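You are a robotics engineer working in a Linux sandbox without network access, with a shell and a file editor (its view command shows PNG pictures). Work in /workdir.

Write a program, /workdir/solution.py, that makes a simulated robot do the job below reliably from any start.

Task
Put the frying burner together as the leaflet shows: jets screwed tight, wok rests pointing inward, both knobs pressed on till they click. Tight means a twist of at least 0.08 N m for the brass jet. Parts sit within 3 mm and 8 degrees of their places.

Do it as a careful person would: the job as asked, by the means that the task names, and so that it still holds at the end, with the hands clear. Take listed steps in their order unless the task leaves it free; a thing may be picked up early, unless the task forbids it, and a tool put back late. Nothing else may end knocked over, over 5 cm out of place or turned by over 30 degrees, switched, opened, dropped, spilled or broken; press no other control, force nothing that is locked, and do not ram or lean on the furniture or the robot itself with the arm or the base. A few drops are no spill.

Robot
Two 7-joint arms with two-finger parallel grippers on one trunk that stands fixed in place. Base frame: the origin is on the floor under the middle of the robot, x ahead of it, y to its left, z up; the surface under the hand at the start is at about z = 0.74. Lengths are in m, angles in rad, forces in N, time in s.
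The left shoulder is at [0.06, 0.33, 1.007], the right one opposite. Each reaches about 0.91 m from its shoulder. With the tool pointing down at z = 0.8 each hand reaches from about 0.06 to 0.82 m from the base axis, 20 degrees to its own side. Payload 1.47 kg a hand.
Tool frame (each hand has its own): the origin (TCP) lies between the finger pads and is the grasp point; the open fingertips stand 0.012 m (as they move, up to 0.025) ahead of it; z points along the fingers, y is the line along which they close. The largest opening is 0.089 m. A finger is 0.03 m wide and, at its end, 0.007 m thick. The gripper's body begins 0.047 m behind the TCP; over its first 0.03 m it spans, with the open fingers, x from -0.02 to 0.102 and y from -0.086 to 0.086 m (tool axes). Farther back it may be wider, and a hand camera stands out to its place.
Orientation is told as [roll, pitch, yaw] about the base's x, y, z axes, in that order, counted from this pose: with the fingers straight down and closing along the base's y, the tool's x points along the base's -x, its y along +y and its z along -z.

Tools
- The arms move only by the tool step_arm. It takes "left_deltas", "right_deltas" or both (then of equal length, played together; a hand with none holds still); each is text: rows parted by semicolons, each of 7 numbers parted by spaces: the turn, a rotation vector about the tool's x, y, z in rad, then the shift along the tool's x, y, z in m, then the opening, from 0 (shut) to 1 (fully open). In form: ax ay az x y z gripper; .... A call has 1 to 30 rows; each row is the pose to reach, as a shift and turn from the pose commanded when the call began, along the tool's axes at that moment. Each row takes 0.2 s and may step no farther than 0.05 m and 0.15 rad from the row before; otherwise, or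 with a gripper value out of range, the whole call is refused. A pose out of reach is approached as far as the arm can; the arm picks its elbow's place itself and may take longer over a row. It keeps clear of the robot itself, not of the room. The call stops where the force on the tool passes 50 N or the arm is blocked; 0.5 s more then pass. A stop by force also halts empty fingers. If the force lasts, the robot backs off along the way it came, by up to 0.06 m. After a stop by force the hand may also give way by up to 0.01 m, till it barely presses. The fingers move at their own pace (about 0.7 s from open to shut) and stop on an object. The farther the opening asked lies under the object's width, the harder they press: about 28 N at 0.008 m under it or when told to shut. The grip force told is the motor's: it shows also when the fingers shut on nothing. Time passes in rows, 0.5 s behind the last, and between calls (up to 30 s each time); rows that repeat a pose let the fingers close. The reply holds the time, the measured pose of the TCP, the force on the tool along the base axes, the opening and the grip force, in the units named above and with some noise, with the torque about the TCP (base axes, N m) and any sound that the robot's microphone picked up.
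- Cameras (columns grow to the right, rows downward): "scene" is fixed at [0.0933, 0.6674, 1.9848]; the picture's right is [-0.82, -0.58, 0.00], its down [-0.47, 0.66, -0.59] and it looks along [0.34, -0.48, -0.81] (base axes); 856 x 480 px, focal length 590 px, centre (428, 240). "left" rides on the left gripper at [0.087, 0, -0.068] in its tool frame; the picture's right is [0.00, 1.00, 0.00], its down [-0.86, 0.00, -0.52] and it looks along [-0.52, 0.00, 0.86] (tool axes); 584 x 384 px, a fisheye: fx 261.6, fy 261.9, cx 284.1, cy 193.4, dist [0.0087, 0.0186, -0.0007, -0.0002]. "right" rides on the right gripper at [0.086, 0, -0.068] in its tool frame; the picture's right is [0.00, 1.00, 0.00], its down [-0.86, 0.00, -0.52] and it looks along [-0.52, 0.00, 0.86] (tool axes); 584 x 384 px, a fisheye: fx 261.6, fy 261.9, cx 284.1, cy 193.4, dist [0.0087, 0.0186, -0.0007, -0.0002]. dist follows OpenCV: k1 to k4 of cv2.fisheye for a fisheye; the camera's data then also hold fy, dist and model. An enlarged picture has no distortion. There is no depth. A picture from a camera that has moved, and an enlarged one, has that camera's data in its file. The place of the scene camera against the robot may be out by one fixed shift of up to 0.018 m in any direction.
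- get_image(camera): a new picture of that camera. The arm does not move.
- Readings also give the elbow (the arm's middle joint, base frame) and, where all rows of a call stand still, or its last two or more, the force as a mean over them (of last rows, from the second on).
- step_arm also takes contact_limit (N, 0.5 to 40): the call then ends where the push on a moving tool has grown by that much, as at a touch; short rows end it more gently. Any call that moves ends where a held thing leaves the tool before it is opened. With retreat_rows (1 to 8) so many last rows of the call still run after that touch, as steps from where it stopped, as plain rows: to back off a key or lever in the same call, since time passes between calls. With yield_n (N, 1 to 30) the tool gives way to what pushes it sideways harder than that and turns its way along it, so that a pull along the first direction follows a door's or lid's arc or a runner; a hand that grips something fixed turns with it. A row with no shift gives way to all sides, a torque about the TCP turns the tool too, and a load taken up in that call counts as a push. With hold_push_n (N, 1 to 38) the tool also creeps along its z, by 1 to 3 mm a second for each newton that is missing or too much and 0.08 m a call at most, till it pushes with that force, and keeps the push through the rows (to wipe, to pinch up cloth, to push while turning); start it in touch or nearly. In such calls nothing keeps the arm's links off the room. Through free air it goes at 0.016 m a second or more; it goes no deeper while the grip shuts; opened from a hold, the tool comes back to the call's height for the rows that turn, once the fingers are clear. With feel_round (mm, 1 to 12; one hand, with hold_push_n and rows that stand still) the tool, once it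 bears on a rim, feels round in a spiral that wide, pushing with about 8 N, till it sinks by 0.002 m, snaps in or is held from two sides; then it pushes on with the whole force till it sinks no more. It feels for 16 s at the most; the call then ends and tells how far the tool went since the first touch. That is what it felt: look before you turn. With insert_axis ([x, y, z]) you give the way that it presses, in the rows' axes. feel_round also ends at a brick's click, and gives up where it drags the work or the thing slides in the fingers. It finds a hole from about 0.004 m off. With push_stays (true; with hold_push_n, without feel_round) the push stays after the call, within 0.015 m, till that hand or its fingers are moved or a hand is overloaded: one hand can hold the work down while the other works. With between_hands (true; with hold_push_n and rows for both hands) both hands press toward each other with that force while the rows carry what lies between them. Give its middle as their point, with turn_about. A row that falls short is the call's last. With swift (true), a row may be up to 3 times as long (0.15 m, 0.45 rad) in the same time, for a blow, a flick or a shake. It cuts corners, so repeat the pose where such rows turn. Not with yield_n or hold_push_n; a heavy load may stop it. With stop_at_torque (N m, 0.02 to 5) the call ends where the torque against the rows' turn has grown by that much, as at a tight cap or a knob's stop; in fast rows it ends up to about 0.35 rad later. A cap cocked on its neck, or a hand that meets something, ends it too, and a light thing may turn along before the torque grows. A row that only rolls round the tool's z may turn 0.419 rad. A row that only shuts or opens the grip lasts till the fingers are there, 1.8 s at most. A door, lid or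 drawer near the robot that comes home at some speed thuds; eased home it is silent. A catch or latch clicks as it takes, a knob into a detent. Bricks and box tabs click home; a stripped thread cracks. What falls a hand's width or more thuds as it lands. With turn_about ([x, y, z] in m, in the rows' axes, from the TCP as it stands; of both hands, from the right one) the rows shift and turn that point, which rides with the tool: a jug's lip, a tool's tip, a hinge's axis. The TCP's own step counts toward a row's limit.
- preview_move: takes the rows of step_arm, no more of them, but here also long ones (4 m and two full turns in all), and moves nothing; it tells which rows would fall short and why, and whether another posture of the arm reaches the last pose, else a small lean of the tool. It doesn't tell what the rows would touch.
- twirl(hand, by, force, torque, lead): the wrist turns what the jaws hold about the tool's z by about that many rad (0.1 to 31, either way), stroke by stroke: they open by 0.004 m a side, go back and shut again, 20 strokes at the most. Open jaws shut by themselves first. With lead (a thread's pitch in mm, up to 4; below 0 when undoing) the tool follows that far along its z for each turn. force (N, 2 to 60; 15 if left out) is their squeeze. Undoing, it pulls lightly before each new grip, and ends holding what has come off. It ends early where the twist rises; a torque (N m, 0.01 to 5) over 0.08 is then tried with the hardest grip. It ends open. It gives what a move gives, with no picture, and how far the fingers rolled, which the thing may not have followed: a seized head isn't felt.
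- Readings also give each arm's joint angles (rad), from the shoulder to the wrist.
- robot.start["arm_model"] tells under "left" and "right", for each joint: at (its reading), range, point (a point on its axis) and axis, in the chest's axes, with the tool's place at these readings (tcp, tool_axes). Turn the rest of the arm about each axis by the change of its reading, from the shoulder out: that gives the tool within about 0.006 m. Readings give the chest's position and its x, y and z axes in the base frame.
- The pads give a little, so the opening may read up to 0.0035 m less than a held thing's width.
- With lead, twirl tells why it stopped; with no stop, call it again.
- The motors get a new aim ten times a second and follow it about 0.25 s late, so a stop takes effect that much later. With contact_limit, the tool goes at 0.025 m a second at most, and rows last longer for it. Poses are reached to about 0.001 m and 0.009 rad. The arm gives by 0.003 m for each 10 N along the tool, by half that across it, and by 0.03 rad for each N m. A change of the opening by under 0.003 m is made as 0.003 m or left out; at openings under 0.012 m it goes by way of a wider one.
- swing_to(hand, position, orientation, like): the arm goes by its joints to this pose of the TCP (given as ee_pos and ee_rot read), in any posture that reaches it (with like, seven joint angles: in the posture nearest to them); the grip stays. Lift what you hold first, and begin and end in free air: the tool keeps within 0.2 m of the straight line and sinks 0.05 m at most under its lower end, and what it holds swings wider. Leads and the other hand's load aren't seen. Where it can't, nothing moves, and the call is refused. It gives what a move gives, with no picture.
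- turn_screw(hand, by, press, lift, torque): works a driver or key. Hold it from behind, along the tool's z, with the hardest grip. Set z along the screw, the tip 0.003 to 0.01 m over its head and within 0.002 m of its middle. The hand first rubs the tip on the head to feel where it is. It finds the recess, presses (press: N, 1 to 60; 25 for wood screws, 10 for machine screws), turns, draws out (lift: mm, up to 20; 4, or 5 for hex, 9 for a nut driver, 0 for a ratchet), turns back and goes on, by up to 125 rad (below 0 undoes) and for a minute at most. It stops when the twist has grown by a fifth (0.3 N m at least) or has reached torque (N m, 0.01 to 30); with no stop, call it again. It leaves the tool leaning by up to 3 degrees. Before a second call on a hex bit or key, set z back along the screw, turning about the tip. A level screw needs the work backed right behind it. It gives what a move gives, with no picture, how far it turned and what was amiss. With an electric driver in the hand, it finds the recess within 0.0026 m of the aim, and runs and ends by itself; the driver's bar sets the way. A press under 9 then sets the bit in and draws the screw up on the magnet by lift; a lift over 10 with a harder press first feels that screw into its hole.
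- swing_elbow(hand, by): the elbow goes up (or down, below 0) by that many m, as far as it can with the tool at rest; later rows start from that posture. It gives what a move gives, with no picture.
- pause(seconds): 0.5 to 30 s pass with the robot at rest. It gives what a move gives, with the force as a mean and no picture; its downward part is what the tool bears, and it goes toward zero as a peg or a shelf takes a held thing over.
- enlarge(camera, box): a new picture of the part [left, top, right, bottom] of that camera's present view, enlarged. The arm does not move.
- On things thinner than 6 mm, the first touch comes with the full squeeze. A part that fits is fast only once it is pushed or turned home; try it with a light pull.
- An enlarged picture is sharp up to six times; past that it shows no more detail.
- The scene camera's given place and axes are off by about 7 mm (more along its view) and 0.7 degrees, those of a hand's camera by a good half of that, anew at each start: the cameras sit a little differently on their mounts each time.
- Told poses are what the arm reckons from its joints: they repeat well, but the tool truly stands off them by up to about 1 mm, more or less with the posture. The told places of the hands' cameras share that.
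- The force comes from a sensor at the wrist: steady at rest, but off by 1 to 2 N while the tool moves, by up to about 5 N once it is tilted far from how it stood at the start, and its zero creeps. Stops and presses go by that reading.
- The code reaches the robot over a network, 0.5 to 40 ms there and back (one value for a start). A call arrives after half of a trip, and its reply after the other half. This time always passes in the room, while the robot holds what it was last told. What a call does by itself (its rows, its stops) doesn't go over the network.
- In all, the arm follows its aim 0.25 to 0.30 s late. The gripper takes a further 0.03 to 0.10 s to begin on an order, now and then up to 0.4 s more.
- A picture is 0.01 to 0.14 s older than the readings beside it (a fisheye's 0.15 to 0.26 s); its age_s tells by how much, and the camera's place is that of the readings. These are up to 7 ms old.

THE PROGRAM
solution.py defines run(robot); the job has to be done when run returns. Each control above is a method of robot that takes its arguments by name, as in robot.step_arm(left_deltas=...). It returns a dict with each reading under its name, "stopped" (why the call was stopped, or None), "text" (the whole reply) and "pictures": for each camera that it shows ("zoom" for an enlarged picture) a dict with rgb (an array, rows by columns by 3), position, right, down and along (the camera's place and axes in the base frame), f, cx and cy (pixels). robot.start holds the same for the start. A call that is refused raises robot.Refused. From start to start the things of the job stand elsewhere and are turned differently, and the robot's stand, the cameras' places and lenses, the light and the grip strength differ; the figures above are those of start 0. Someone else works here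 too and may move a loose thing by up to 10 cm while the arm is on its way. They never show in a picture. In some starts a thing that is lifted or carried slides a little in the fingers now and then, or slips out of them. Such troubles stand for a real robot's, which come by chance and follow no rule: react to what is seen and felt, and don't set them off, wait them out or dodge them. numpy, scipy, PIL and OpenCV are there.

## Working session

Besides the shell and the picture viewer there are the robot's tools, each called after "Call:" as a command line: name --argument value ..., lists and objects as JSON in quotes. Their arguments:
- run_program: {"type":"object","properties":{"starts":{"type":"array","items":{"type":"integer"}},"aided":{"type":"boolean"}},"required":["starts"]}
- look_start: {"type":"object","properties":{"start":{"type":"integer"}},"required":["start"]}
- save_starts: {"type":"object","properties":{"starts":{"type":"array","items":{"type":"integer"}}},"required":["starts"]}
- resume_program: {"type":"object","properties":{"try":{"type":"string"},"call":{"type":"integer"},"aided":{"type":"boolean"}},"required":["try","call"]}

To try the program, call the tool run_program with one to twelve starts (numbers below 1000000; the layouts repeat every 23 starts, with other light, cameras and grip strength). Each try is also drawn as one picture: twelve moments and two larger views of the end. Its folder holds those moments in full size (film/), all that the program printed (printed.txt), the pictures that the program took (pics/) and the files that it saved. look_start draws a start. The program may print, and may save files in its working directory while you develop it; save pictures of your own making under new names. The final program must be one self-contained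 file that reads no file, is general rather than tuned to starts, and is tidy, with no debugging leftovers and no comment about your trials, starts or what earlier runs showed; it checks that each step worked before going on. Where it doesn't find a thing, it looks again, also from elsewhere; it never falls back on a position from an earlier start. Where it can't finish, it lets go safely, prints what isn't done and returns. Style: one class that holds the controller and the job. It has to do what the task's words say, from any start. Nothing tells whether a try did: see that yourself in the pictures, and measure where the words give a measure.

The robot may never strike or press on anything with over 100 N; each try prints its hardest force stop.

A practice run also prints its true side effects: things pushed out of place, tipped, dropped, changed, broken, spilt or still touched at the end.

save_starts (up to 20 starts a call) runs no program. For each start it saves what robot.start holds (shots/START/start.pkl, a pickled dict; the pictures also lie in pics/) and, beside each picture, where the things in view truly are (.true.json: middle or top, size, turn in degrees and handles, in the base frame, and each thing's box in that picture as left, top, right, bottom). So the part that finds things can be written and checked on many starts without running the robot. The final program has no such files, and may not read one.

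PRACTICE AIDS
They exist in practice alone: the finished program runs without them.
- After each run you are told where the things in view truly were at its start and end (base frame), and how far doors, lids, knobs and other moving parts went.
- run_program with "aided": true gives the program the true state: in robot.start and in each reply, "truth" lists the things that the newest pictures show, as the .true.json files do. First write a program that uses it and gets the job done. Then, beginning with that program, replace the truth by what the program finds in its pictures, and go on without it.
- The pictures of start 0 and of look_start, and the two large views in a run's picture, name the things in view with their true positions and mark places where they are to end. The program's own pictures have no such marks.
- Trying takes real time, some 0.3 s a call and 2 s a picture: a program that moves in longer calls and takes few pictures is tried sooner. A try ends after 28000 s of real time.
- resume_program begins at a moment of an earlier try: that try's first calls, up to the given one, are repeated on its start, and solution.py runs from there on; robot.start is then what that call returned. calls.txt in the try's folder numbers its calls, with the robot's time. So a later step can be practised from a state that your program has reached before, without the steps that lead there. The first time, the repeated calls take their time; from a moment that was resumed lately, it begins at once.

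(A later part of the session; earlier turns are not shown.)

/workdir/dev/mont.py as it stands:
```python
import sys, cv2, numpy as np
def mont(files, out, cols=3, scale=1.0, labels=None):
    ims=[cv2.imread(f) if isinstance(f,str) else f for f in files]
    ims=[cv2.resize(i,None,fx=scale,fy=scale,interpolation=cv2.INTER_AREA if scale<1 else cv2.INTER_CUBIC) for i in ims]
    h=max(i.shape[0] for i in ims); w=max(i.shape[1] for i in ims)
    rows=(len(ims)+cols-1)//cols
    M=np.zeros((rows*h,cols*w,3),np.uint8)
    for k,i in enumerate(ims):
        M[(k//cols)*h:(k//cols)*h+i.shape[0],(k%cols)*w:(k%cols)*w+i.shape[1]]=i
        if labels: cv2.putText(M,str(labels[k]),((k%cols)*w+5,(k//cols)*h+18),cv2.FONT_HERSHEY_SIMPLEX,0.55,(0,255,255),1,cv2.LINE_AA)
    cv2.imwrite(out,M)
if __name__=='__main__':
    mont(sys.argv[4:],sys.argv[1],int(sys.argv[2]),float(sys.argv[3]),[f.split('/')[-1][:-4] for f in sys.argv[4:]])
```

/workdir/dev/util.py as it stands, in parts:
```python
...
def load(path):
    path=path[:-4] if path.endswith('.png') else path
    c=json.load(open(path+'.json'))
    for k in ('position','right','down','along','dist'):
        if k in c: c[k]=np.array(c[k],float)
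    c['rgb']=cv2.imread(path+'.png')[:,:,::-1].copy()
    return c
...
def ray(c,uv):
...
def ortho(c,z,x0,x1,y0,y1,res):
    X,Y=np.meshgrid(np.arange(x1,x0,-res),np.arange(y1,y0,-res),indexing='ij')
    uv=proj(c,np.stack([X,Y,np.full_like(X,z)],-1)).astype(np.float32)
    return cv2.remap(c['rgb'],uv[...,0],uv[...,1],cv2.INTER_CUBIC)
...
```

View /workdir/pics/m.png

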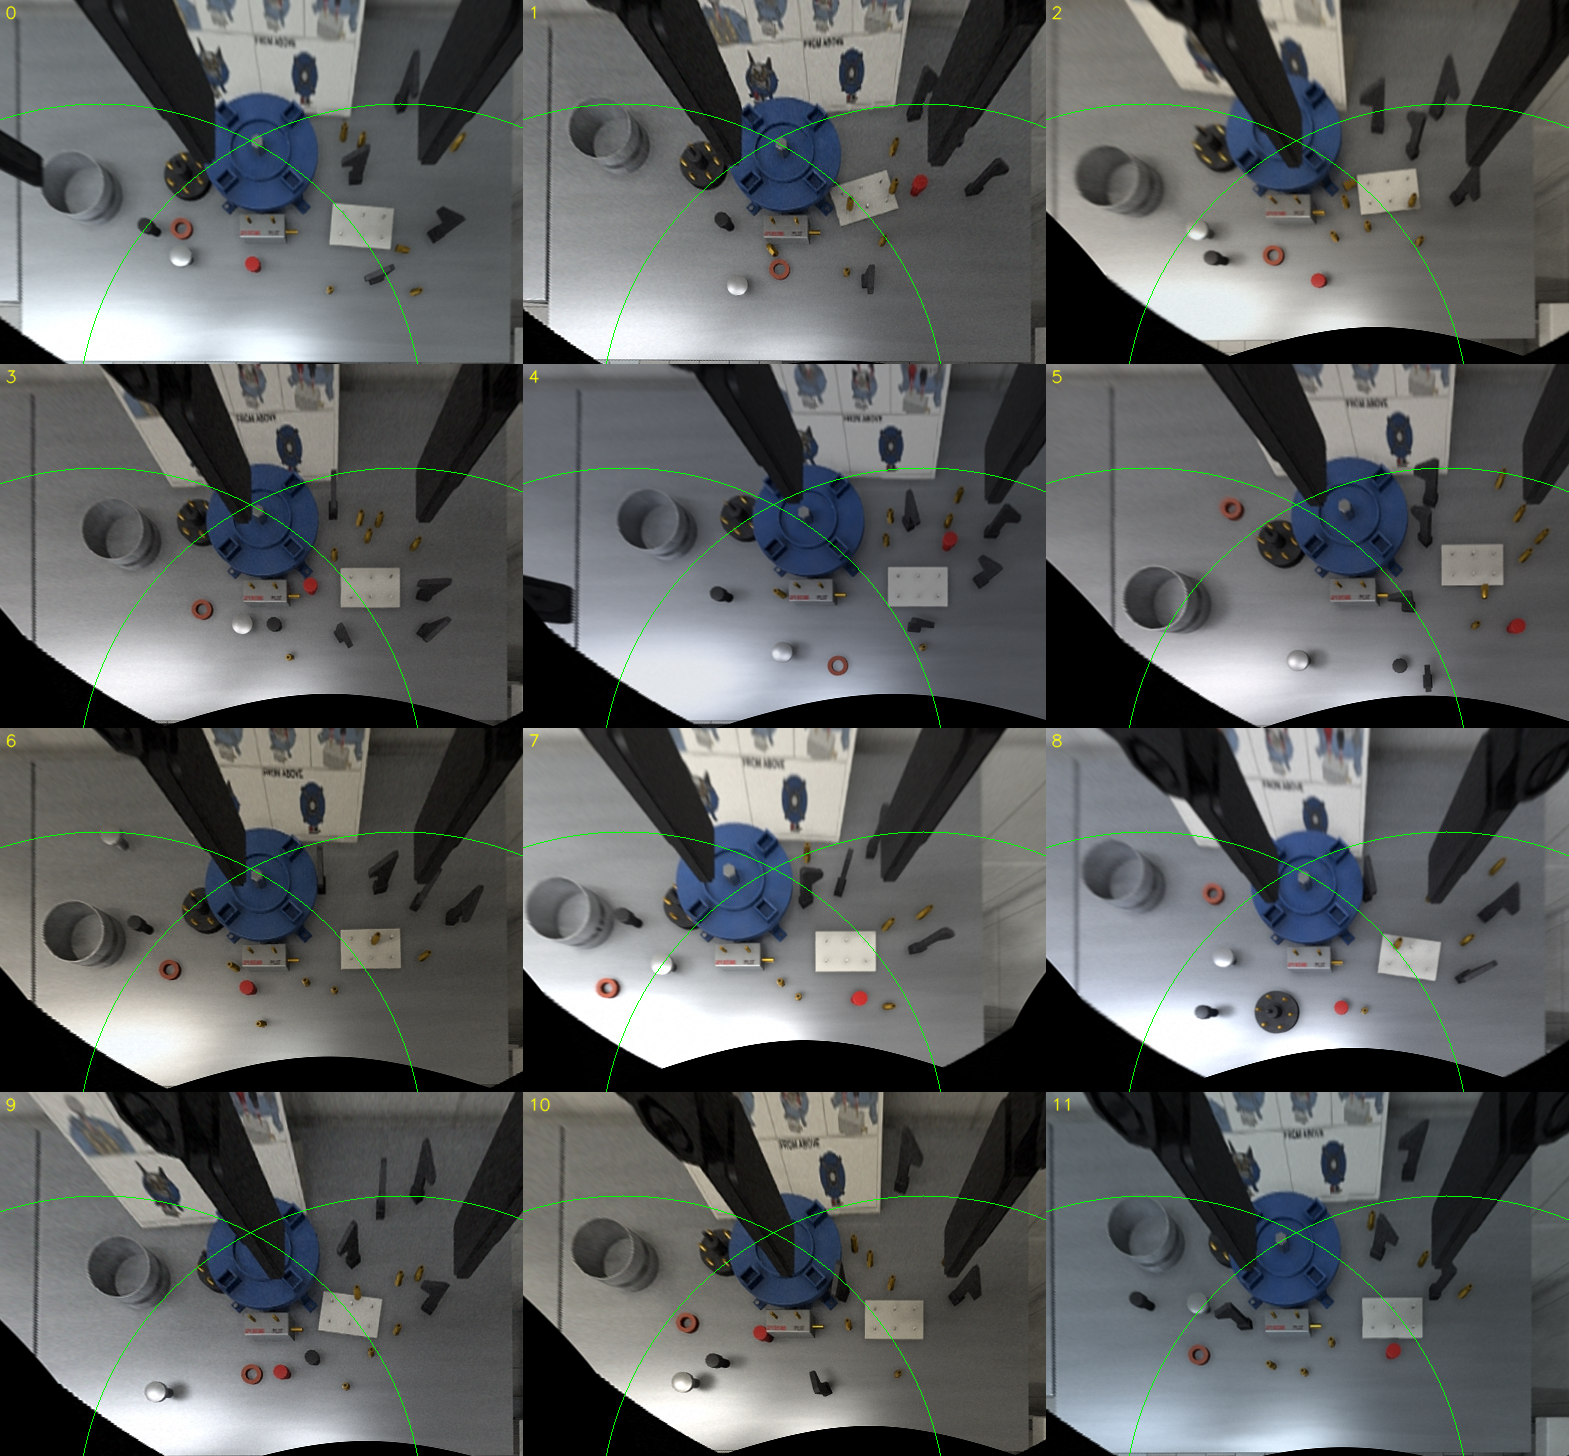

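```bash
cd /workdir; python3 - <<'E'
import pickle, numpy as np
d=pickle.load(open('shots/0/start.pkl','rb'))
for s in ('left','right'):
    m=d['arm_model'][s]; P=np.array(m['point']); A=np.array(m['axis'])
    print(s,'sh-elbow',np.linalg.norm(P[3]-P[1]),'elbow-wrist',np.linalg.norm(P[5]-P[3]),'wrist->tcp',np.array(m['tcp'])-P[5])
    print((P[2]-P[1])@A[2], np.linalg.norm(P[3]-P[2]), (P[4]-P[3])@A[4], np.linalg.norm(np.cross(P[4]-P[3],A[4])))
for i in range(12):
    d=pickle.load(open(f'shots/{i}/start.pkl','rb'))
    print(i,d['arm_model']['left']['point'][0],d['left_joint angles'],d['right_joint angles'], d['left_width'], d['pictures']['left']['position']-d['left_ee_pos'],d['pictures']['right']['position']-d['right_ee_pos'],d['pictures']['left']['along'], d['pictures']['left']['cx'], d['pictures']['left']['dist'])
E
cat > dev/base.py <<'E'
import numpy as np, cv2, pickle
from scipy.spatial.transform import Rotation as Rot
R0=np.diag([-1.,1,-1])
def RR(yaw=0,pitch=0,roll=0): return Rot.from_euler('z',yaw).as_matrix()@Rot.from_euler('y',pitch).as_matrix()@Rot.from_euler('x',roll).as_matrix()@R0
def proj(c,P):
    d=np.array(P)-c['position']; v=np.array([d@c['right'],d@c['down'],d@c['along']])
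    r=np.hypot(v[0],v[1]); th=np.arctan2(r,v[2]); k=c['dist']
    td=th*(1+k[0]*th**2+k[1]*th**4+k[2]*th**6+k[3]*th**8)
    return c['cx']+c['f']*td*v[0]/r, c['cy']+c['fy']*td*v[1]/r
class B:
    def __init__(s,robot):
        s.robot=robot; s.r=dict(robot.start); s.g={h:s.r[h+'_width']/0.0887 for h in ('left','right')}; s.log=[]
        s.g={h:min(1,v) for h,v in s.g.items()}
        s.cam={}
        for h in ('left','right'):
            c=robot.start['pictures'].get(h)
            if c: s.setcam(h,c)
    def setcam(s,h,c):
        p,R=s.pose(h); s.cam[h]=({k:v for k,v in c.items() if k!='rgb'},R.T@(c['position']-p),R.T@np.array([c['right'],c['down'],c['along']]).T)
    def camnow(s,h):
        c,t,A=s.cam[h]; p,R=s.pose(h); c=dict(c); c['position']=p+R@t; c['right'],c['down'],c['along']=(R@A).T; return c
    def pose(s,h): return np.array(s.r[h+'_ee_pos']),Rot.from_euler('xyz',s.r[h+'_ee_rot']).as_matrix()@R0
    def call(s,name,**k):
        r=getattr(s.robot,name)(**k); s.r.update(r); return r
    def go(s,h,p,R=None,g=None,step=0.04,hold=0,**k):
        p0,Ra=s.pose(h); R=Ra if R is None else R
        if g is not None: s.g[h]=g
        rv=Rot.from_matrix(Ra.T@R).as_rotvec(); d=Ra.T@(np.array(p)-p0)
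        n=int(max(1,np.ceil(np.linalg.norm(d)/step),np.ceil(np.linalg.norm(rv)/0.14)))
        rows=[np.r_[rv*i/n,d*i/n,s.g[h]] for i in list(range(1,n+1))+[n]*hold]
        return s.call('step_arm',**{h+'_deltas':';'.join(' '.join(f'{v:.5f}' for v in r) for r in rows)},**k)
    def show(s,h,tag=''):
        r=s.r; print(tag,r['t'],r[h+'_ee_pos'],r[h+'_ee_rot'],'F',r[h+'_contact_force'],'T',r[h+'_wrist_torque'],'w',r[h+'_width'],r[h+'_finger_force'],r['stopped'],
          [l for l in r['text'].split('\n') if not l.startswith(('left','right','t:','chest'))])
    def zoom(s,h,P,half):
        if h not in s.cam: s.setcam(h,s.call('get_image',camera=h)['pictures'][h])
        u,v=proj(s.camnow(h),P); u=int(np.clip(u,half,584-half)); v=int(np.clip(v,half,384-half))
        z=s.robot.enlarge(camera=h,box=[u-half,v-half,u+half,v+half])['pictures']['zoom']
        s.log.append((h,s.pose(h),s.r[h+'_width'],{k:v for k,v in z.items() if k!='rgb'})); pickle.dump(s.log,open('log.pkl','wb')); return z
E
cat dev/base.py > solution.py; cat >> solution.py <<'E'
def run(robot):
    b=B(robot); h='right'
    b.call('swing_to',hand='left', position=[0.35,0.42,1.05], orientation=[0,0,0])
    # fingertip reach against opening
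    b.go(h,[0.33,-0.08,0.80],RR()); b.show(h,'over')
    for g in (1,0.8,0.6,0.4,0.2,0.0):
        b.go(h,[0.33,-0.08,0.772],RR(),g=g,hold=3); b.show(h,f'g{g}')
        b.go(h,[0.33,-0.08,0.745],RR(),contact_limit=2,step=0.0015); b.show(h,'touch')
        b.call('pause',seconds=0.5); b.show(h,'pause')
        b.go(h,[0.33,-0.08,0.772],RR())
    b.go(h,[0.33,-0.08,0.95],RR(),g=1)
    C=[0.65,-0.02,0.80]
    for p,yaw,pitch in (([0.60,-0.02,0.93],0,0),([0.62,-0.08,0.93],0.6,0),([0.62,-0.02,0.93],-0.8,0),([0.62,-0.06,0.93],-1.6,0),([0.62,-0.06,0.95],-2.4,0),([0.62,-0.06,0.95],-3.14,0),([0.62,-0.08,0.93],-4.6,0)):
        b.go(h,p,RR(yaw,pitch)); b.show(h,'view')
        b.zoom(h,C,110); b.zoom(h,[0.52,-0.02,0.79],60)
    b.go(h,[0.5,-0.08,0.93],RR(-2.4)); b.go(h,[0.48,-0.02,0.86],RR(0))
    b.zoom(h,[0.52,-0.02,0.79],90); b.zoom(h,[0.52,-0.045,0.80],32); b.zoom(h,C,60)
    b.go(h,[0.46,-0.02,0.85],RR(0,-0.7))
    b.zoom(h,[0.52,-0.02,0.79],90); b.zoom(h,[0.52,-0.045,0.80],32); b.zoom(h,C,110)
    b.go(h,[0.46,-0.02,0.95],RR(0))
    print(robot.preview_move(right_deltas='0 0 0 -0.3 0 0.08 1')['text'])
    print(robot.preview_move(right_deltas='0 0 0 -0.3 0 0.08 1').keys())
E
```

```text
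left sh-elbow 0.2976711440499398 elbow-wrist 0.3512282164063702 wrist->tcp [ 0.0682 -0.0339 -0.2468]
-0.29302247 0.052469133783587474 -0.34256407 0.07752755710164808
right sh-elbow 0.2976561774934295 elbow-wrist 0.35112633054215686 wrist->tcp [ 0.0581  0.0491 -0.2468]
0.29297273999999995 0.05253760557924198 0.34248269 0.07752046496323989
0 [0.06, 0.33, 0.0] [0.682, -0.271, -0.253, 2.168, -0.072, 1.237, -2.681] [1.018, -0.436, -0.354, 2.016, -0.147, 1.538, -2.443] 0.0887 [-8.61e-02  1.00e-04  6.83e-02] [-0.086  -0.0002  0.0667] [ 5.177e-01 -2.000e-04 -8.555e-01] 284.1 [ 0.0087  0.0186 -0.0007 -0.0002]
1 [0.06, 0.33, 0.0] [1.059, -0.447, -0.386, 2.011, -0.162, 1.55, -2.429] [1.019, -0.424, -0.356, 2.046, -0.145, 1.499, -2.44] 0.0888 [-0.086   0.      0.0687] [-0.0859 -0.0005  0.0669] [ 0.516  -0.0011 -0.8566] 284.1 [ 0.0087  0.0186 -0.0007 -0.0002]
2 [0.06, 0.33, 0.0] [0.653, -0.386, -0.269, 2.121, -0.101, 1.393, -2.721] [1.431, -0.454, -0.862, 2.117, -0.349, 1.346, -2.438] 0.0888 [-0.0873  0.      0.0683] [-0.0873  0.0004  0.0665] [ 5.177e-01 -2.000e-04 -8.555e-01] 284.1 [ 0.0087  0.0186 -0.0007 -0.0002]
3 [0.06, 0.33, 0.0] [0.677, -0.305, -0.253, 2.058, -0.077, 1.382, -2.691] [1.463, -0.452, -0.848, 2.004, -0.337, 1.457, -2.435] 0.0888 [-0.0865  0.0005  0.0684] [-0.0862  0.0008  0.066 ] [ 0.5185  0.0015 -0.8551] 284.1 [ 0.0087  0.0186 -0.0007 -0.0002]
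4 [0.06, 0.33, 0.0] [0.588, -0.164, 0.106, 1.957, 0.017, 1.346, -2.45] [1.581, -0.726, -0.915, 1.894, -0.56, 1.717, -2.423] 0.0887 [-0.0863  0.0008  0.0684] [-0.0855  0.0003  0.0656] [ 0.5191  0.0012 -0.8547] 284.1 [ 0.0087  0.0186 -0.0007 -0.0002]
5 [0.06, 0.33, 0.0] [0.585, -0.157, 0.115, 1.955, 0.017, 1.342, -2.445] [1.513, -0.838, -0.909, 2.072, -0.63, 1.649, -2.398] 0.0887 [-0.0861 -0.0003  0.0678] [-0.0863 -0.0006  0.0668] [ 0.5175  0.001  -0.8556] 284.1 [ 0.0087  0.0186 -0.0007 -0.0002]
6 [0.06, 0.33, 0.0] [0.627, -0.478, -0.295, 2.253, -0.138, 1.351, -2.749] [1.466, -0.445, -0.857, 2.016, -0.335, 1.436, -2.436] 0.0888 [-0.0865  0.0009  0.0684] [-0.086   0.0006  0.0663] [ 0.5176  0.0022 -0.8556] 284.1 [ 0.0087  0.0186 -0.0007 -0.0002]
7 [0.06, 0.33, 0.0] [1.323, -0.754, -0.73, 2.147, -0.475, 1.6, -2.414] [0.52, 0.002, 0.068, 1.885, 0.0, 1.253, -2.553] 0.0888 [-0.0872  0.      0.0686] [-0.087   0.0002  0.0665] [ 0.5169  0.0013 -0.8561] 284.1 [ 0.0087  0.0186 -0.0007 -0.0002]
8 [0.06, 0.33, 0.0] [1.089, -0.286, -0.585, 2.065, -0.161, 1.321, -2.574] [0.799, -0.155, -0.293, 1.995, -0.045, 1.293, -2.618] 0.0889 [-0.0865 -0.0009  0.0682] [-0.0882 -0.0006  0.0659] [ 0.5163  0.0015 -0.8564] 284.1 [ 0.0087  0.0186 -0.0007 -0.0002]
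9 [0.06, 0.33, 0.0] [0.695, -0.237, -0.239, 2.093, -0.056, 1.276, -2.663] [1.288, -0.728, -0.723, 2.169, -0.456, 1.562, -2.435] 0.089 [-0.0874 -0.0002  0.0679] [-0.0871 -0.0005  0.0665] [ 0.518  -0.0013 -0.8554] 284.1 [ 0.0087  0.0186 -0.0007 -0.0002]
10 [0.06, 0.33, 0.0] [0.698, -0.244, -0.244, 2.056, -0.059, 1.325, -2.665] [1.391, -0.6, -0.831, 2.187, -0.438, 1.403, -2.409] 0.0889 [-0.0869  0.0006  0.0685] [-0.0864  0.0007  0.0661] [ 5.164e-01 -8.000e-04 -8.564e-01] 284.1 [ 0.0087  0.0186 -0.0007 -0.0002]
11 [0.06, 0.33, 0.0] [0.934, -0.539, -0.726, 2.213, -0.356, 1.361, -2.784] [0.805, -0.293, -0.15, 1.965, -0.044, 1.466, -2.478] 0.0888 [-8.71e-02  1.00e-04  6.86e-02] [-0.0868  0.0007  0.0667] [ 5.173e-01 -7.000e-04 -8.557e-01] 284.1 [ 0.0087  0.0186 -0.0007 -0.0002]
```

Call:
run_program --starts '[0]' --aided true

```text
start 0: the program ran to its end; ended at 67 s after 60 calls; force stops 0; side effects: none; picture: runs/004_start0/film.png
truly, at the start (base frame, m): fibre seal middle [0.519, 0.186, 0.744], turned -91.0 degrees; burner head middle [0.643, 0.168, 0.766], turned -56.0 degrees; flame spreader middle [0.445, 0.173, 0.755], turned -84.0 degrees; wind shield middle [0.601, 0.407, 0.76], turned -17.0 degrees; wok rest middle [0.394, -0.277, 0.781], turned -72.0 degrees; wok rest middle [0.64, -0.226, 0.781], turned -86.0 degrees; wok rest middle [0.811, -0.35, 0.781], turned 18.0 degrees; wok rest middle [0.515, -0.427, 0.781], turned -148.0 degrees; brass jet middle [0.724, -0.251, 0.755], turned 45.0 degrees; brass jet middle [0.722, -0.481, 0.755], turned -43.0 degrees; brass jet middle [0.368, -0.177, 0.755], turned -176.0 degrees; brass jet middle [0.469, -0.354, 0.748], turned -13.0 degrees; brass jet middle [0.744, -0.209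, 0.755], turned -112.0 degrees; brass jet middle [0.365, -0.385, 0.755], turned 6.0 degrees; red valve knob middle [0.425, 0.005, 0.756], turned -73.0 degrees; black valve knob middle [0.513, 0.252, 0.756], turned 85.0 degrees
truly, at the end (base frame, m): fibre seal middle [0.519, 0.186, 0.744], turned -91.0 degrees; burner head middle [0.643, 0.168, 0.766], turned -56.0 degrees; flame spreader middle [0.445, 0.173, 0.755], turned -84.0 degrees; wind shield middle [0.601, 0.407, 0.76], turned -17.0 degrees; wok rest middle [0.394, -0.277, 0.781], turned -72.0 degrees; wok rest middle [0.64, -0.226, 0.781], turned -86.0 degrees; wok rest middle [0.811, -0.35, 0.781], turned 18.0 degrees; wok rest middle [0.515, -0.427, 0.781], turned -148.0 degrees; brass jet middle [0.724, -0.251, 0.755], turned 45.0 degrees; brass jet middle [0.722, -0.481, 0.755], turned -43.0 degrees; brass jet middle [0.368, -0.177, 0.755], turned -176.0 degrees; brass jet middle [0.469, -0.354, 0.748], turned -13.0 degrees; brass jet middle [0.744, -0.209, 0.755], turned -112.0 degrees; brass jet middle [0.365, -0.385, 0.755], turned 6.0 degrees; red valve knob middle [0.425, 0.005, 0.756], turned -73.0 degrees; black valve knob middle [0.513, 0.252, 0.756], turned 85.0 degrees
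 28.6 [0.3306, -0.0804, 0.7717] [0.0, 0.002, -0.005] F [-0.1, 0.2, -0.1] T [-0.03, -0.01, 0.0] w 0.0181 0.0 None []
touch 30.5 [0.3308, -0.0797, 0.7653] [0.0, 0.002, 0.002] F [-0.1, 0.3, 0.0] T [-0.04, -0.01, 0.0] w 0.0181 0.0 stopped in row 7 (right hand): the force on the tool changed by as much as was asked; the commanded pose now lies on the row's line, as far along as the tool got ["stopped in row 7 (right hand): the force on the tool changed by as much as was asked; the commanded pose now lies on the row's line, as far along as the tool got"]
pause 31.6 [0.3308, -0.0798, 0.7653] [0.0, 0.002, 0.004] F [-0.1, 0.2, 0.2] T [-0.03, -0.02, 0.0] w 0.0181 0.1 None []
g0.0 33.7 [0.33, -0.0799, 0.7712] [-0.007, -0.003, -0.005] F [0.1, 0.1, 0.0] T [-0.02, 0.01, 0.0] w 0.0 23.1 None []
touch 35.6 [0.3304, -0.0798, 0.7644] [-0.007, -0.003, -0.005] F [0.1, 0.0, 0.4] T [0.0, 0.02, 0.01] w 0.0 22.4 stopped in row 7 (right hand): the force on the tool changed by as much as was asked; the commanded pose now lies on the row's line, as far along as the tool got ["stopped in row 7 (right hand): the force on the tool changed by as much as was asked; the commanded pose now lies on the row's line, as far along as the tool got"]
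pause 36.6 [0.3304, -0.0799, 0.7644] [0.0, 0.002, -0.007] F [-0.1, 0.0, 0.1] T [-0.01, -0.01, 0.01] w 0.0 22.8 None []
view 40.9 [0.6002, -0.0205, 0.928] [-0.005, 0.003, -0.004] F [0.1, 0.1, 0.4] T [-0.01, -0.01, 0.0] w 0.0887 0.0 None []
view 43.4 [0.6195, -0.0794, 0.9298] [0.007, -0.002, 0.602] F [-0.1, 0.2, 0.0] T [-0.03, -0.02, 0.0] w 0.0887 0.1 None []
view 47.0 [0.6206, -0.0207, 0.9301] [-0.001, 0.001, -0.801] F [-0.3, 0.1, -0.1] T [-0.02, -0.06, 0.0] w 0.0887 0.0 None []
view 49.0 [0.6199, -0.0606, 0.9302] [0.005, -0.005, -1.604] F [0.0, 0.3, 0.0] T [-0.05, -0.02, 0.0] w 0.0887 0.1 None []
view 50.9 [0.6203, -0.0596, 0.9497] [-0.001, 0.002, -2.398] F [-0.1, 0.1, -0.3] T [-0.01, -0.02, 0.01] w 0.0887 0.1 None []
view 52.8 [0.6199, -0.0605, 0.9503] [0.0, -0.003, 3.142] F [0.2, 0.3, -0.1] T [-0.05, 0.02, 0.0] w 0.0887 0.1 None []
view 55.6 [0.6198, -0.0804, 0.9308] [0.0, -0.002, 1.681] F [0.1, 0.3, -0.1] T [-0.04, 0.01, 0.0] w 0.0887 0.1 None []
right hand would fall short: row 1 (row 1: the arm is stretched; short by 0.057 m and 0.0 rad; no clear posture reaches the last pose from here; it does with the tool turned by [0.367, -0.367, 0.0] rad about the base axes)
dict_keys(['stopped', 'text', 'right hand would fall short', 'truth', 'pictures'])
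```

```bash
cd /workdir; cut -c1-135 runs/004_start0/printed.txt | head -16; ls runs/004_start0/pics/*zoom.png | xargs -n1 basename | tr '\n' ' '; python3 dev/mont.py pics/m.png 4 0.7 $(ls runs/004_start0/pics/*zoom.png | sed -n '1p;3p;5p;7p;9p;11p;13p;15,20p')
```

```text
over 4.0 [0.3293, -0.0809, 0.7994] [-0.002, 0.002, -0.002] F [-0.1, 0.0, -0.4] T [-0.01, -0.01, 0.0] w 0.0887 0.1 None []
g1 5.3 [0.3306, -0.08, 0.7726] [0.0, 0.0, -0.002] F [-0.1, -0.1, -0.3] T [0.01, -0.01, 0.0] w 0.0887 0.2 None []
touch 8.9 [0.3299, -0.0795, 0.7524] [0.0, 0.0, -0.002] F [0.0, -0.2, 0.1] T [0.02, 0.0, 0.0] w 0.0887 0.0 stopped in row 15 (right hand
pause 10.0 [0.33, -0.0794, 0.7525] [0.0, 0.0, -0.002] F [-0.2, -0.1, 0.0] T [0.02, -0.03, 0.0] w 0.0887 0.1 None []
g0.8 12.1 [0.3303, -0.0795, 0.7725] [0.0, 0.0, -0.002] F [0.2, 0.1, 0.0] T [-0.02, 0.03, 0.0] w 0.0709 0.1 None []
touch 14.9 [0.3306, -0.0793, 0.7585] [0.0, 0.0, -0.002] F [0.1, 0.1, 0.2] T [-0.02, 0.0, 0.0] w 0.0709 0.0 stopped in row 12 (right han
pause 16.0 [0.3305, -0.0793, 0.7585] [0.0, -0.002, -0.002] F [-0.1, 0.0, 0.1] T [-0.01, -0.01, 0.0] w 0.0709 0.1 None []
g0.6 18.1 [0.33, -0.0806, 0.773] [0.001, -0.002, -0.002] F [-0.1, 0.1, -0.2] T [-0.02, -0.01, 0.0] w 0.0528 0.1 None []
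touch 20.4 [0.3305, -0.0792, 0.7625] [0.0, 0.002, 0.003] F [0.0, -0.3, 0.4] T [0.01, 0.01, 0.0] w 0.0528 0.1 stopped in row 9 (right ha
pause 21.4 [0.3298, -0.0798, 0.7625] [-0.002, 0.002, 0.003] F [0.0, 0.1, 0.1] T [-0.02, 0.0, 0.0] w 0.0528 0.0 None []
g0.4 23.6 [0.3294, -0.0801, 0.7721] [0.0, 0.002, 0.003] F [-0.1, 0.0, 0.0] T [0.0, -0.01, 0.0] w 0.0359 0.1 None []
touch 25.5 [0.3298, -0.0798, 0.7648] [0.0, 0.002, 0.002] F [-0.1, 0.0, 0.6] T [-0.03, 0.0, 0.0] w 0.0359 0.1 stopped in row 7 (right ha
pause 26.5 [0.3298, -0.0797, 0.7648] [0.0, 0.002, 0.003] F [-0.2, -0.1, 0.7] T [-0.01, -0.02, 0.0] w 0.0359 0.1 None []
g0.2 28.6 [0.3306, -0.0804, 0.7717] [0.0, 0.002, -0.005] F [-0.1, 0.2, -0.1] T [-0.03, -0.01, 0.0] w 0.0181 0.0 None []
touch 30.5 [0.3308, -0.0797, 0.7653] [0.0, 0.002, 0.002] F [-0.1, 0.3, 0.0] T [-0.04, -0.01, 0.0] w 0.0181 0.0 stopped in row 7 (right 
pause 31.6 [0.3308, -0.0798, 0.7653] [0.0, 0.002, 0.004] F [-0.1, 0.2, 0.2] T [-0.03, -0.02, 0.0] w 0.0181 0.1 None []
036_zoom.png 037_zoom.png 040_zoom.png 041_zoom.png 043_zoom.png 044_zoom.png 047_zoom.png 048_zoom.png 050_zoom.png 051_zoom.png 053_zoom.png 054_zoom.png 057_zoom.png 058_zoom.png 062_zoom.png 063_zoom.png 064_zoom.png 066_zoom.png 067_zoom.png 068_zoom.png 
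```

View /workdir/pics/m.png

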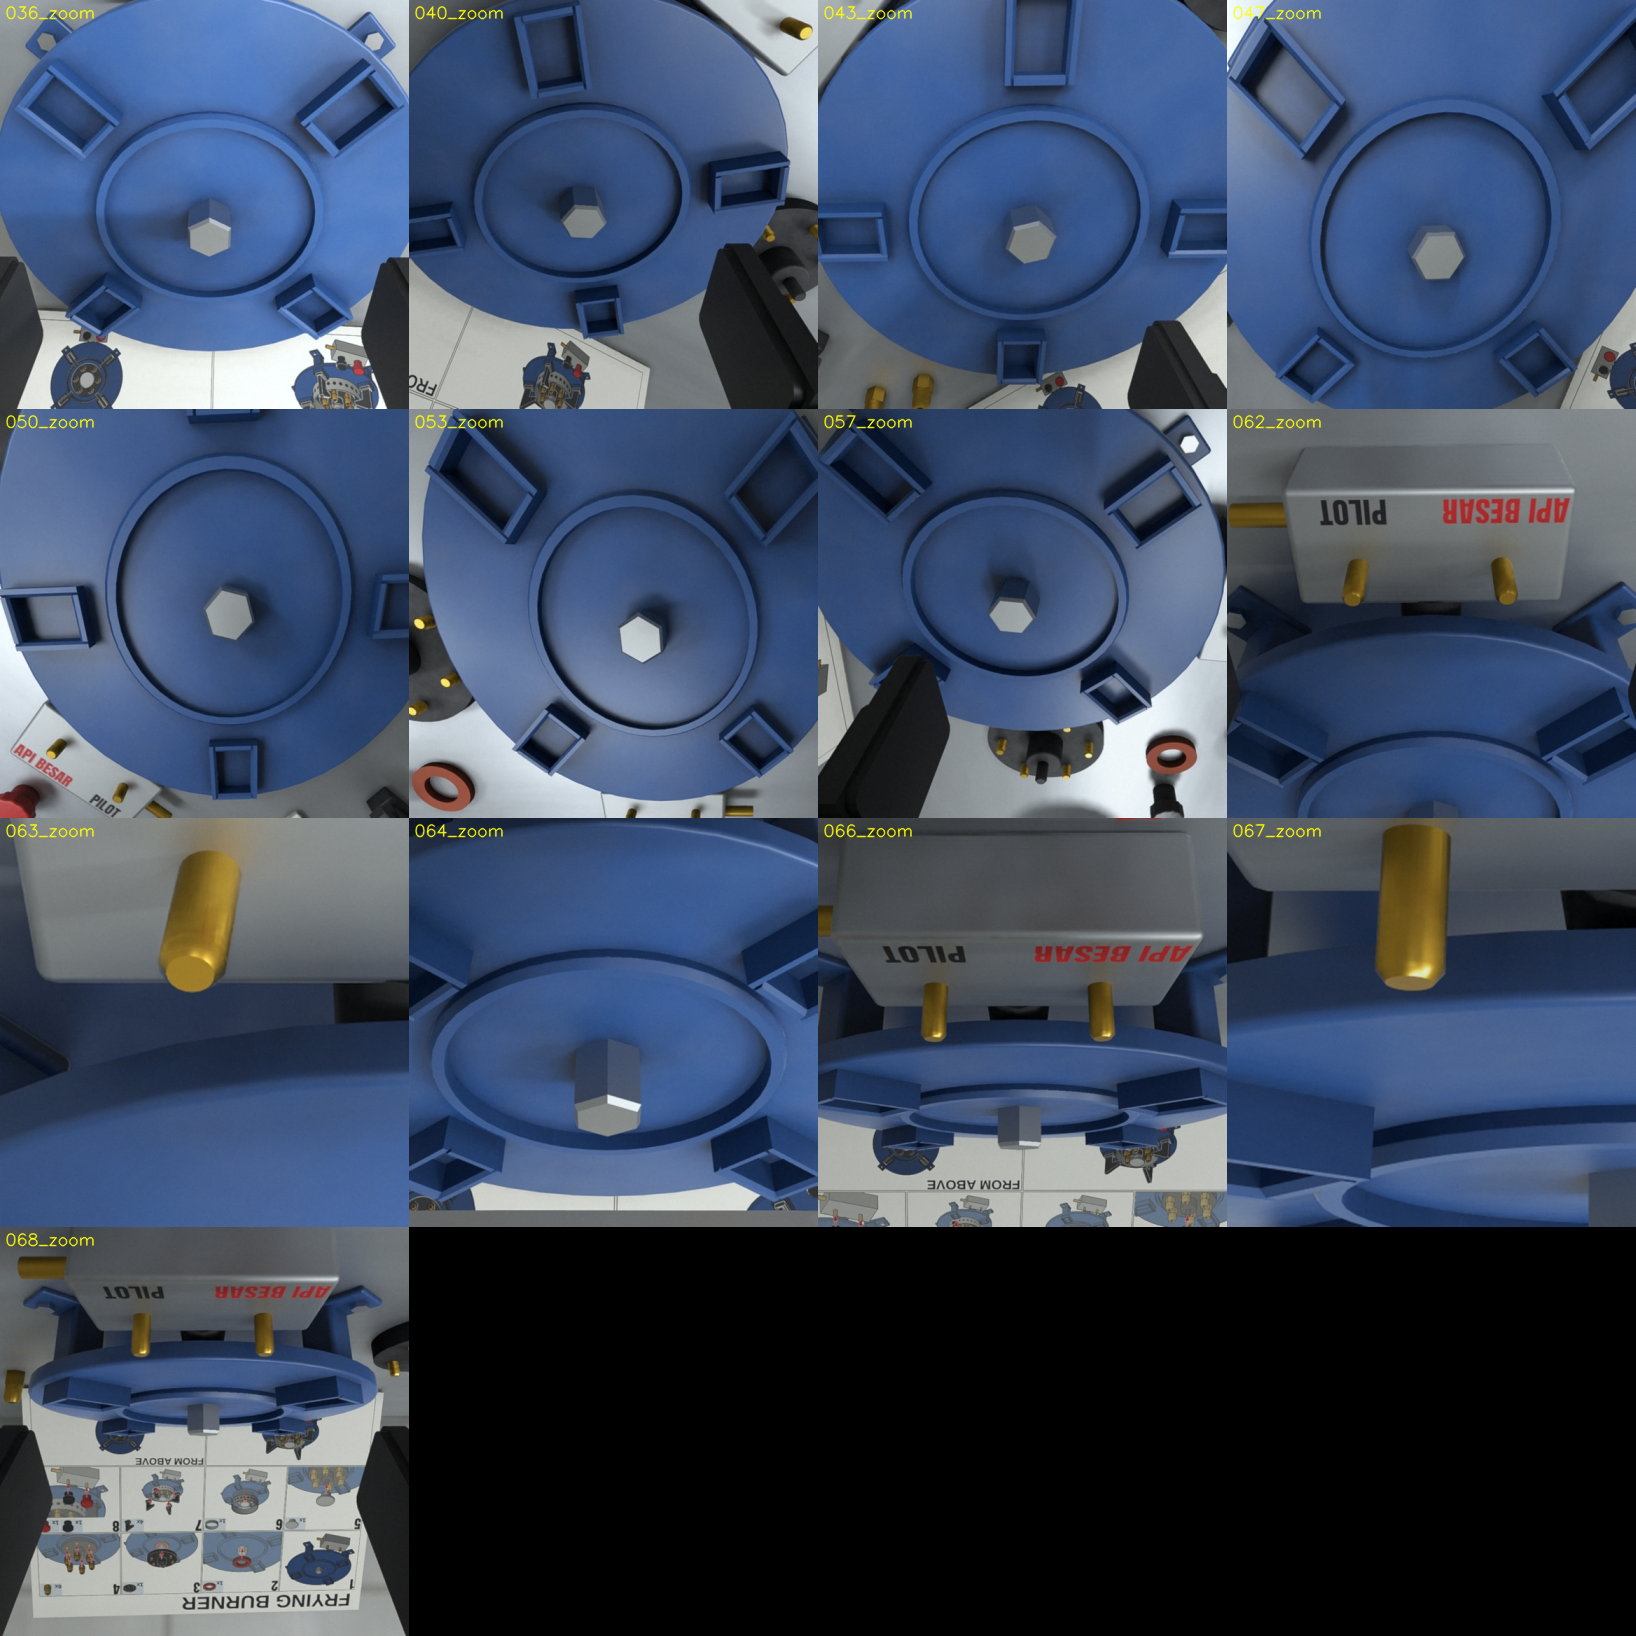

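```bash
cd /workdir; cat runs/004_start0/pics/037_zoom.json; echo; cat runs/004_start0/pics/036_zoom.json; echo; python3 - <<'E'
import sys; sys.path.insert(0,'dev')
from util import *
p='runs/004_start0/pics/'
C={i:load(p+f'{i:03d}_zoom') for i in (36,40,43,47,50,53,57,62,64,66,68)}
def tri(obs):
    A=np.zeros((3,3));b=np.zeros(3)
    for i,uv in obs:
        d=ray(C[i],np.array(uv)/0.7); M=np.eye(3)-np.outer(d,d); A+=M; b+=M@C[i]['position']
    return np.linalg.solve(A,b)
print('hex top',tri([(36,(209,240)),(40,(585-409,221)),(43,(1031-818,244)),(47,(1438-1227,257)),(50,(229,613-409)),(53,(640-409,640-409)),(57,(1012-818,615-409))]))
print('stem r',tri([(62,(1354-1227,598-409)),(66,(934-818,1037-818)),(68,(141,1354-1227)),(50,(120,800-409))]))
print('stem l',tri([(62,(1509-1227,596-409)),(66,(1102-818,1037-818)),(68,(264,1353-1227)),(50,(53,753-409))]))
o=ortho(C[36],0.803,0.50,0.80,-0.17,0.13,0.0004)[:,:,::-1].copy()
o2=ortho(C[53],0.803,0.50,0.80,-0.17,0.13,0.0004)[:,:,::-1].copy()
mont([o,o2],'pics/m.png',2)
E
```

```text
{"position": [0.5147, -0.0204, 0.9937], "right": [0.005, 1.0, -0.0064], "down": [0.8578, -0.001, 0.514], "along": [0.5139, -0.008, -0.8578], "f": 928.5, "cx": 287.6, "cy": 850.9, "age_s": 0.222}
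{"position": [0.5147, -0.02, 0.9942], "right": [0.0045, 1.0, -0.0062], "down": [0.8577, -0.0007, 0.5141], "along": [0.5141, -0.0076, -0.8577], "f": 601.3, "cx": 289.1, "cy": 240.1, "age_s": 0.238}
hex top [ 0.66473163 -0.02070732  0.81509837]
stem r [ 0.51727977 -0.04789909  0.79478003]
stem l [0.51801383 0.00593084 0.79417121]
```

View /workdir/pics/m.png

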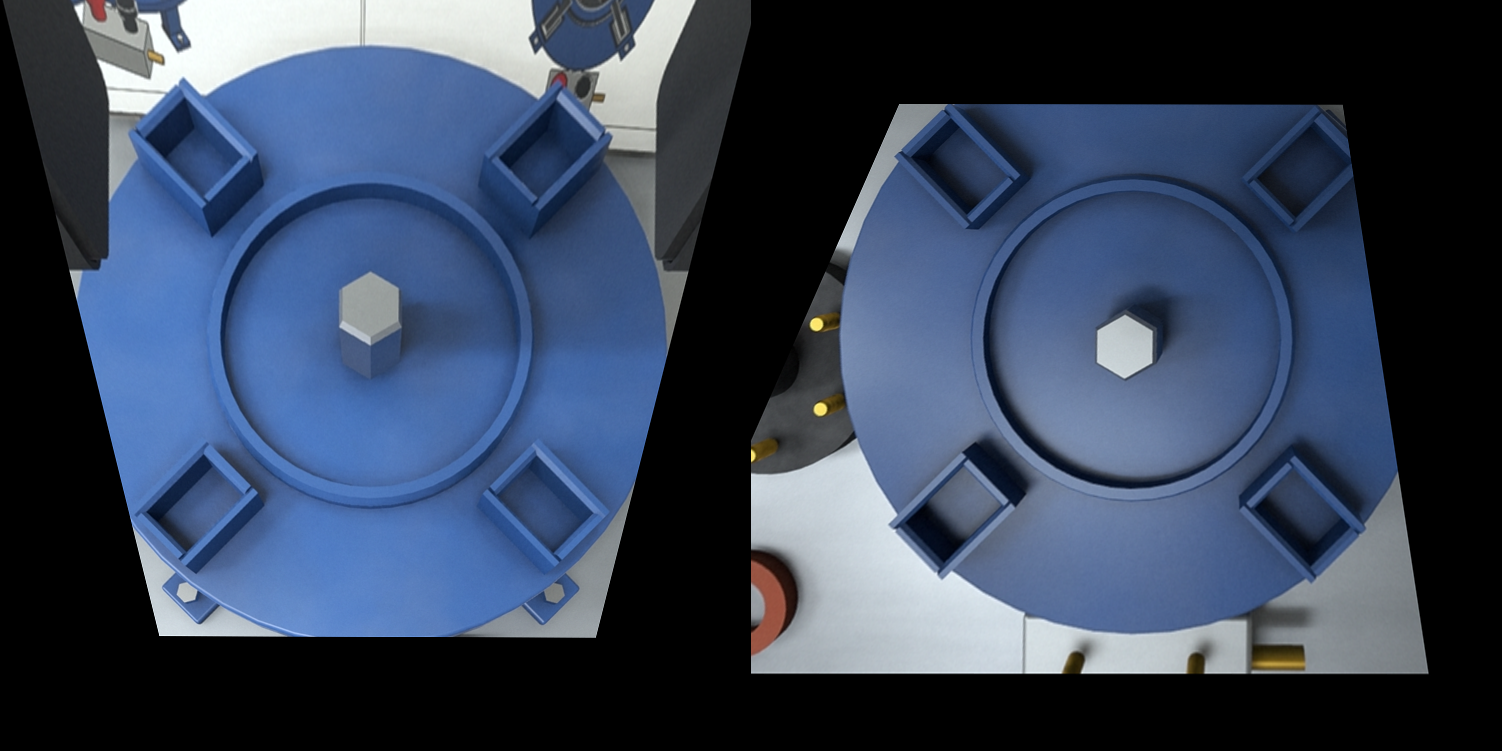

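```bash
cd /workdir; cat > dev/pfit.py <<'E'
"""offline: parametric edge fit of convex-solid models, with camera mount correction"""
from util import *
from scipy.spatial import ConvexHull
from scipy.optimize import least_squares
def rz(a): return Rot.from_euler('z',a).as_matrix()
def lathe(prof,n=48,at=(0,0),ph=0):
    a=np.arange(n)*2*np.pi/n+ph
    return np.vstack([np.c_[at[0]+r*np.cos(a),at[1]+r*np.sin(a),np.full(n,z)] for r,z in prof])
def extr(poly,w):  # (x,z) polygon extruded along y
    return np.array([[x,y,z] for x,z in poly for y in (-w,w)])
def box(x0,x1,y0,y1,z0,z1): return np.array([[x,y,z] for x in (x0,x1) for y in (y0,y1) for z in (z0,z1)])
def tube(prof,n=48):
    a=np.arange(n+1)*2*np.pi/n
    return [np.array([[r*np.cos(t),r*np.sin(t),z] for r,z in prof for t in a[i:i+2]]) for i in range(n)]
def topo(solids,sp):
    I=[];planes=[];off=0
    for k,V in enumerate(solids):
        h=ConvexHull(V); planes.append(np.unique(h.equations.round(7),axis=0))
        for i,s in enumerate(h.simplices):
            for m,j in enumerate(h.neighbors[i]):
                if j>i and h.equations[i,:3]@h.equations[j,:3]<0.9999:
                    a,b=np.delete(s,m); n=max(1,round(np.linalg.norm(V[a]-V[b])/sp))
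                    for t in (np.arange(n)+.5)/n: I.append([a+off,b+off,t,k,*h.equations[i,:3],*h.equations[j,:3]])
        off+=len(V)
    I=np.array(I); V=np.vstack(solids); P=pts(V,I)[0]; keep=np.ones(len(I),bool)
    for k,pl in enumerate(planes):
        keep&=~(((P@pl[:,:3].T+pl[:,3]).max(1)<1e-5)&(I[:,3]!=k))
    return I[keep],planes
def pts(V,I):
    a=V[I[:,0].astype(int)];b=V[I[:,1].astype(int)];t=I[:,2:3]
    return a*(1-t)+b*t,(b-a)/np.linalg.norm(b-a,axis=1,keepdims=True)
def blocked(P,C,planes):
    out=np.zeros(len(P),bool); D=C-P; L=np.linalg.norm(D,axis=1); D=D/L[:,None]
    for pl in planes:
        s=P@pl[:,:3].T+pl[:,3]+2e-5; r=D@pl[:,:3].T
        t=-s/np.where(np.abs(r)<1e-9,1e-9,r)
        out|=np.maximum(np.where(r<0,t,-9).max(1),3e-4)<np.minimum(np.where(r>=0,t,9).min(1),L)
    return out
def corr(c,m):
    A=np.array([c['right'],c['down'],c['along']]).T; c=dict(c)
    c['position']=c['position']+A@m[:3]; c['right'],c['down'],c['along']=(A@Rot.from_rotvec(m[3:6]).as_matrix()).T
    return c
def search(c,P,T,rng,img):
    uv=proj(c,P); t=proj(c,P+1e-4*T)-uv; t/=np.linalg.norm(t,axis=1,keepdims=True)+1e-12; n=np.c_[t[:,1],-t[:,0]]
    s=np.arange(-rng-1,rng+1.01,0.5)
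    pr=0
    for k in (-2,0,2):
        q=(uv[:,None]+s[None,:,None]*n[:,None]+k*t[:,None]).astype(np.float32)
        pr=pr+cv2.remap(img,q[...,0],q[...,1],cv2.INTER_LINEAR,borderMode=cv2.BORDER_REPLICATE)/3
    g=np.linalg.norm(pr[:,2:]-pr[:,:-2],axis=2); s=s[1:-1]
    pk=(g[:,1:-1]>=g[:,:-2])&(g[:,1:-1]>g[:,2:])
    sc=np.where(pk,np.minimum(g[:,1:-1],8)*np.exp(-0.5*(s[1:-1]/(0.7*rng))**2),0); j=sc.argmax(1)+1; i=np.arange(len(P))
    a,b,d=g[i,j-1],g[i,j],g[i,j+1]; off=s[j]+0.25*(a-d)/np.minimum(a-2*b+d,-1e-6)
    h,w=img.shape[:2]
    ok=(sc.max(1)>0)&(b>1.5)&(uv[:,0]>3)&(uv[:,1]>3)&(uv[:,0]<w-4)&(uv[:,1]<h-4)
    return uv+off[:,None]*n,n,ok,np.minimum(b/8,1)
def fit(model,p,free,views,rngs,sp=0.003,mount=None,free_mount=False,pose=None,prior=None,skip=None,quiet=False,occl=None):
    """model(p)->solids(local); pose(p,view)->(R,t)"""
    p=dict(p); mount=np.zeros(6) if mount is None else mount.copy()
    pose=pose or (lambda p,v:(rz(p['yaw']),np.array([p['x'],p['y'],p['z']])))
    imgs=[cv2.GaussianBlur(v['rgb'].astype(np.float32),(0,0),0.8) for v in views]
    for rng in rngs:
        sol=model(p); I,planes=topo(sol,sp); V=np.vstack(sol); P,T=pts(V,I); obs=[]
        if skip is not None: k=~skip(P,p); I=I[k];P=P[k];T=T[k]
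        for v,img in zip(views,imgs):
            c=corr(v,mount); R,t=pose(p,v); C=R.T@(c['position']-t)
            f1=((C-P)*I[:,4:7]).sum(1)>0; f2=((C-P)*I[:,7:10]).sum(1)>0
            k=np.where((f1^f2)|(f1&f2&((I[:,4:7]*I[:,7:10]).sum(1)<0.93)))[0]
            k=k[~blocked(P[k],C,planes)]
            if occl: k=k[~occl(v,c,P[k]@R.T+t)]
            q,n,ok,w=search(c,P[k]@R.T+t,T[k]@R.T,rng,img)
            obs.append((I[k][ok],q[ok],n[ok],w[ok],I[k]))
        def res(x):
            pp=dict(p); pp.update(zip(free,x)); m=x[len(free):] if free_mount else mount
            V=np.vstack(model(pp)); r=[]
            for v,(Ik,q,n,w,_) in zip(views,obs):
                R,t=pose(pp,v); r.append(w*((proj(corr(v,m),pts(V,Ik)[0]@R.T+t)-q)*n).sum(1))
            r.append((x[:len(free)]-x0[:len(free)])*300)
            if prior: r.append(prior(pp))
            return np.concatenate(r)
        x0=np.r_[[p[k] for k in free],mount if free_mount else []]
        s=least_squares(res,x0,loss='cauchy',f_scale=max(0.4,rng/5),x_scale=1e-3,max_nfev=8,diff_step=None)
        p.update(zip(free,s.x))
        if free_mount: mount=s.x[len(free):]
        if not quiet: print('rng',rng,'n',len(s.fun),'med',np.median(np.abs(s.fun)).round(3))
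    V=np.vstack(model(p)); outs=[]
    for v,o in zip(views,obs):
        R,t=pose(p,v); im=v['rgb'][:,:,::-1].copy()
        im=np.clip(255*(im/255.)**0.7,0,255).astype(np.uint8)
        for u in proj(corr(v,mount),pts(V,o[4])[0]@R.T+t): cv2.circle(im,(int(u[0]*16),int(u[1]*16)),12,(0,255,0),-1,cv2.LINE_AA,4)
        outs.append(im)
    return p,mount,outs
def pp(p): print({k:round(float(v)*1000,2) for k,v in p.items()})
E
cat > dev/fitbase.py <<'E'
from pfit import *
def base(p):
    H=p['H']; S=[lathe([(p['R'],H-p['th']),(p['R'],H-0.001),(p['R']-0.001,H)],96)]
    S+=tube([(p['ri'],H-0.001),(p['ro'],H-0.001),(p['ro'],H+p['rh']),(p['ri'],H+p['rh'])],48)
    k=1/np.cos(np.pi/6)
    S.append(lathe([(p['af']/2*k,H-0.001),(p['af']/2*k,H+p['hh']-p['hc']),((p['af']/2-p['hcr'])*k,H+p['hh'])],6))
    for q in range(4):
        R=rz(np.pi/4+q*np.pi/2); h=H+p['sh']; a,b,w,c=p['sa'],p['sb'],p['sw'],p['sc']
        for s in (1,-1):
            S.append((extr([(s*a,H-.001),(s*(a+w),H-.001),(s*(a+w),h),(s*(a+c),h),(s*a,h-c)],b)+[p['sr'],0,0])@R.T)
            S.append((extr([(s*b,H-.001),(s*(b+w),H-.001),(s*(b+w),h),(s*(b+c),h),(s*b,h-c)],a+w)[:,[1,0,2]]+[p['sr'],0,0])@R.T)
    for s in (1,-1):
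        S.append(lathe([(p['vr'],p['bh']-.001),(p['vr'],p['vh']-p['vc']),(p['vr']-p['vcr'],p['vh'])],24,(p['vx'],s*p['vy'])))
    S.append(box(p['b0'],p['b1'],-p['by'],p['by'],0,p['bh']))
    return S
P0=dict(x=.664,y=-.0207,z=.74,yaw=0,H=.055,th=.01,R=.12,ri=.06,ro=.065,rh=.006,af=.025,hh=.021,hc=.002,hcr=.0015,sr=.099,sa=.016,sb=.0115,sw=.004,sc=.0015,sh=.014,vr=.004,vh=.054,vc=.002,vcr=.001,vx=-.147,vy=.027,bh=.034,b0=-.18,b1=-.132,by=.05)
if __name__=='__main__':
    d='runs/004_start0/pics/'
    V=[load(d+f'{i:03d}_zoom') for i in (36,40,43,47,50,53,57,62,64,66,68)]
    p,m,o=fit(base,P0,['x','y','yaw','H','R','hh'],V,[14,10,7],0.004,free_mount=True)
    pp(p);print(m)
    p,m,o=fit(base,p,[k for k in p if k!='z'],V,[7,5,4,3,2,2],0.004,m,True)
    pp(p);print(m)
    mont([o[i] for i in (0,3,5,7,8,9)],'pics/m.png',3)
    pickle.dump((p,m),open('dev/base0.pkl','wb'))
E
time PYTHONPATH=dev python3 dev/fitbase.py
```

```text
Traceback (most recent call last):
  File "/workdir/dev/fitbase.py", line 1, in <module>
    from pfit import *
  File "/workdir/dev/pfit.py", line 2, in <module>
    from util import *
  File "/workdir/dev/util.py", line 1, in <module>
    import json, pickle, glob, sys, cv2, numpy as np
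ModuleNotFoundError: No module named 'cv2'

real	0m0.061s
user	0m0.044s
sys	0m0.012s
```

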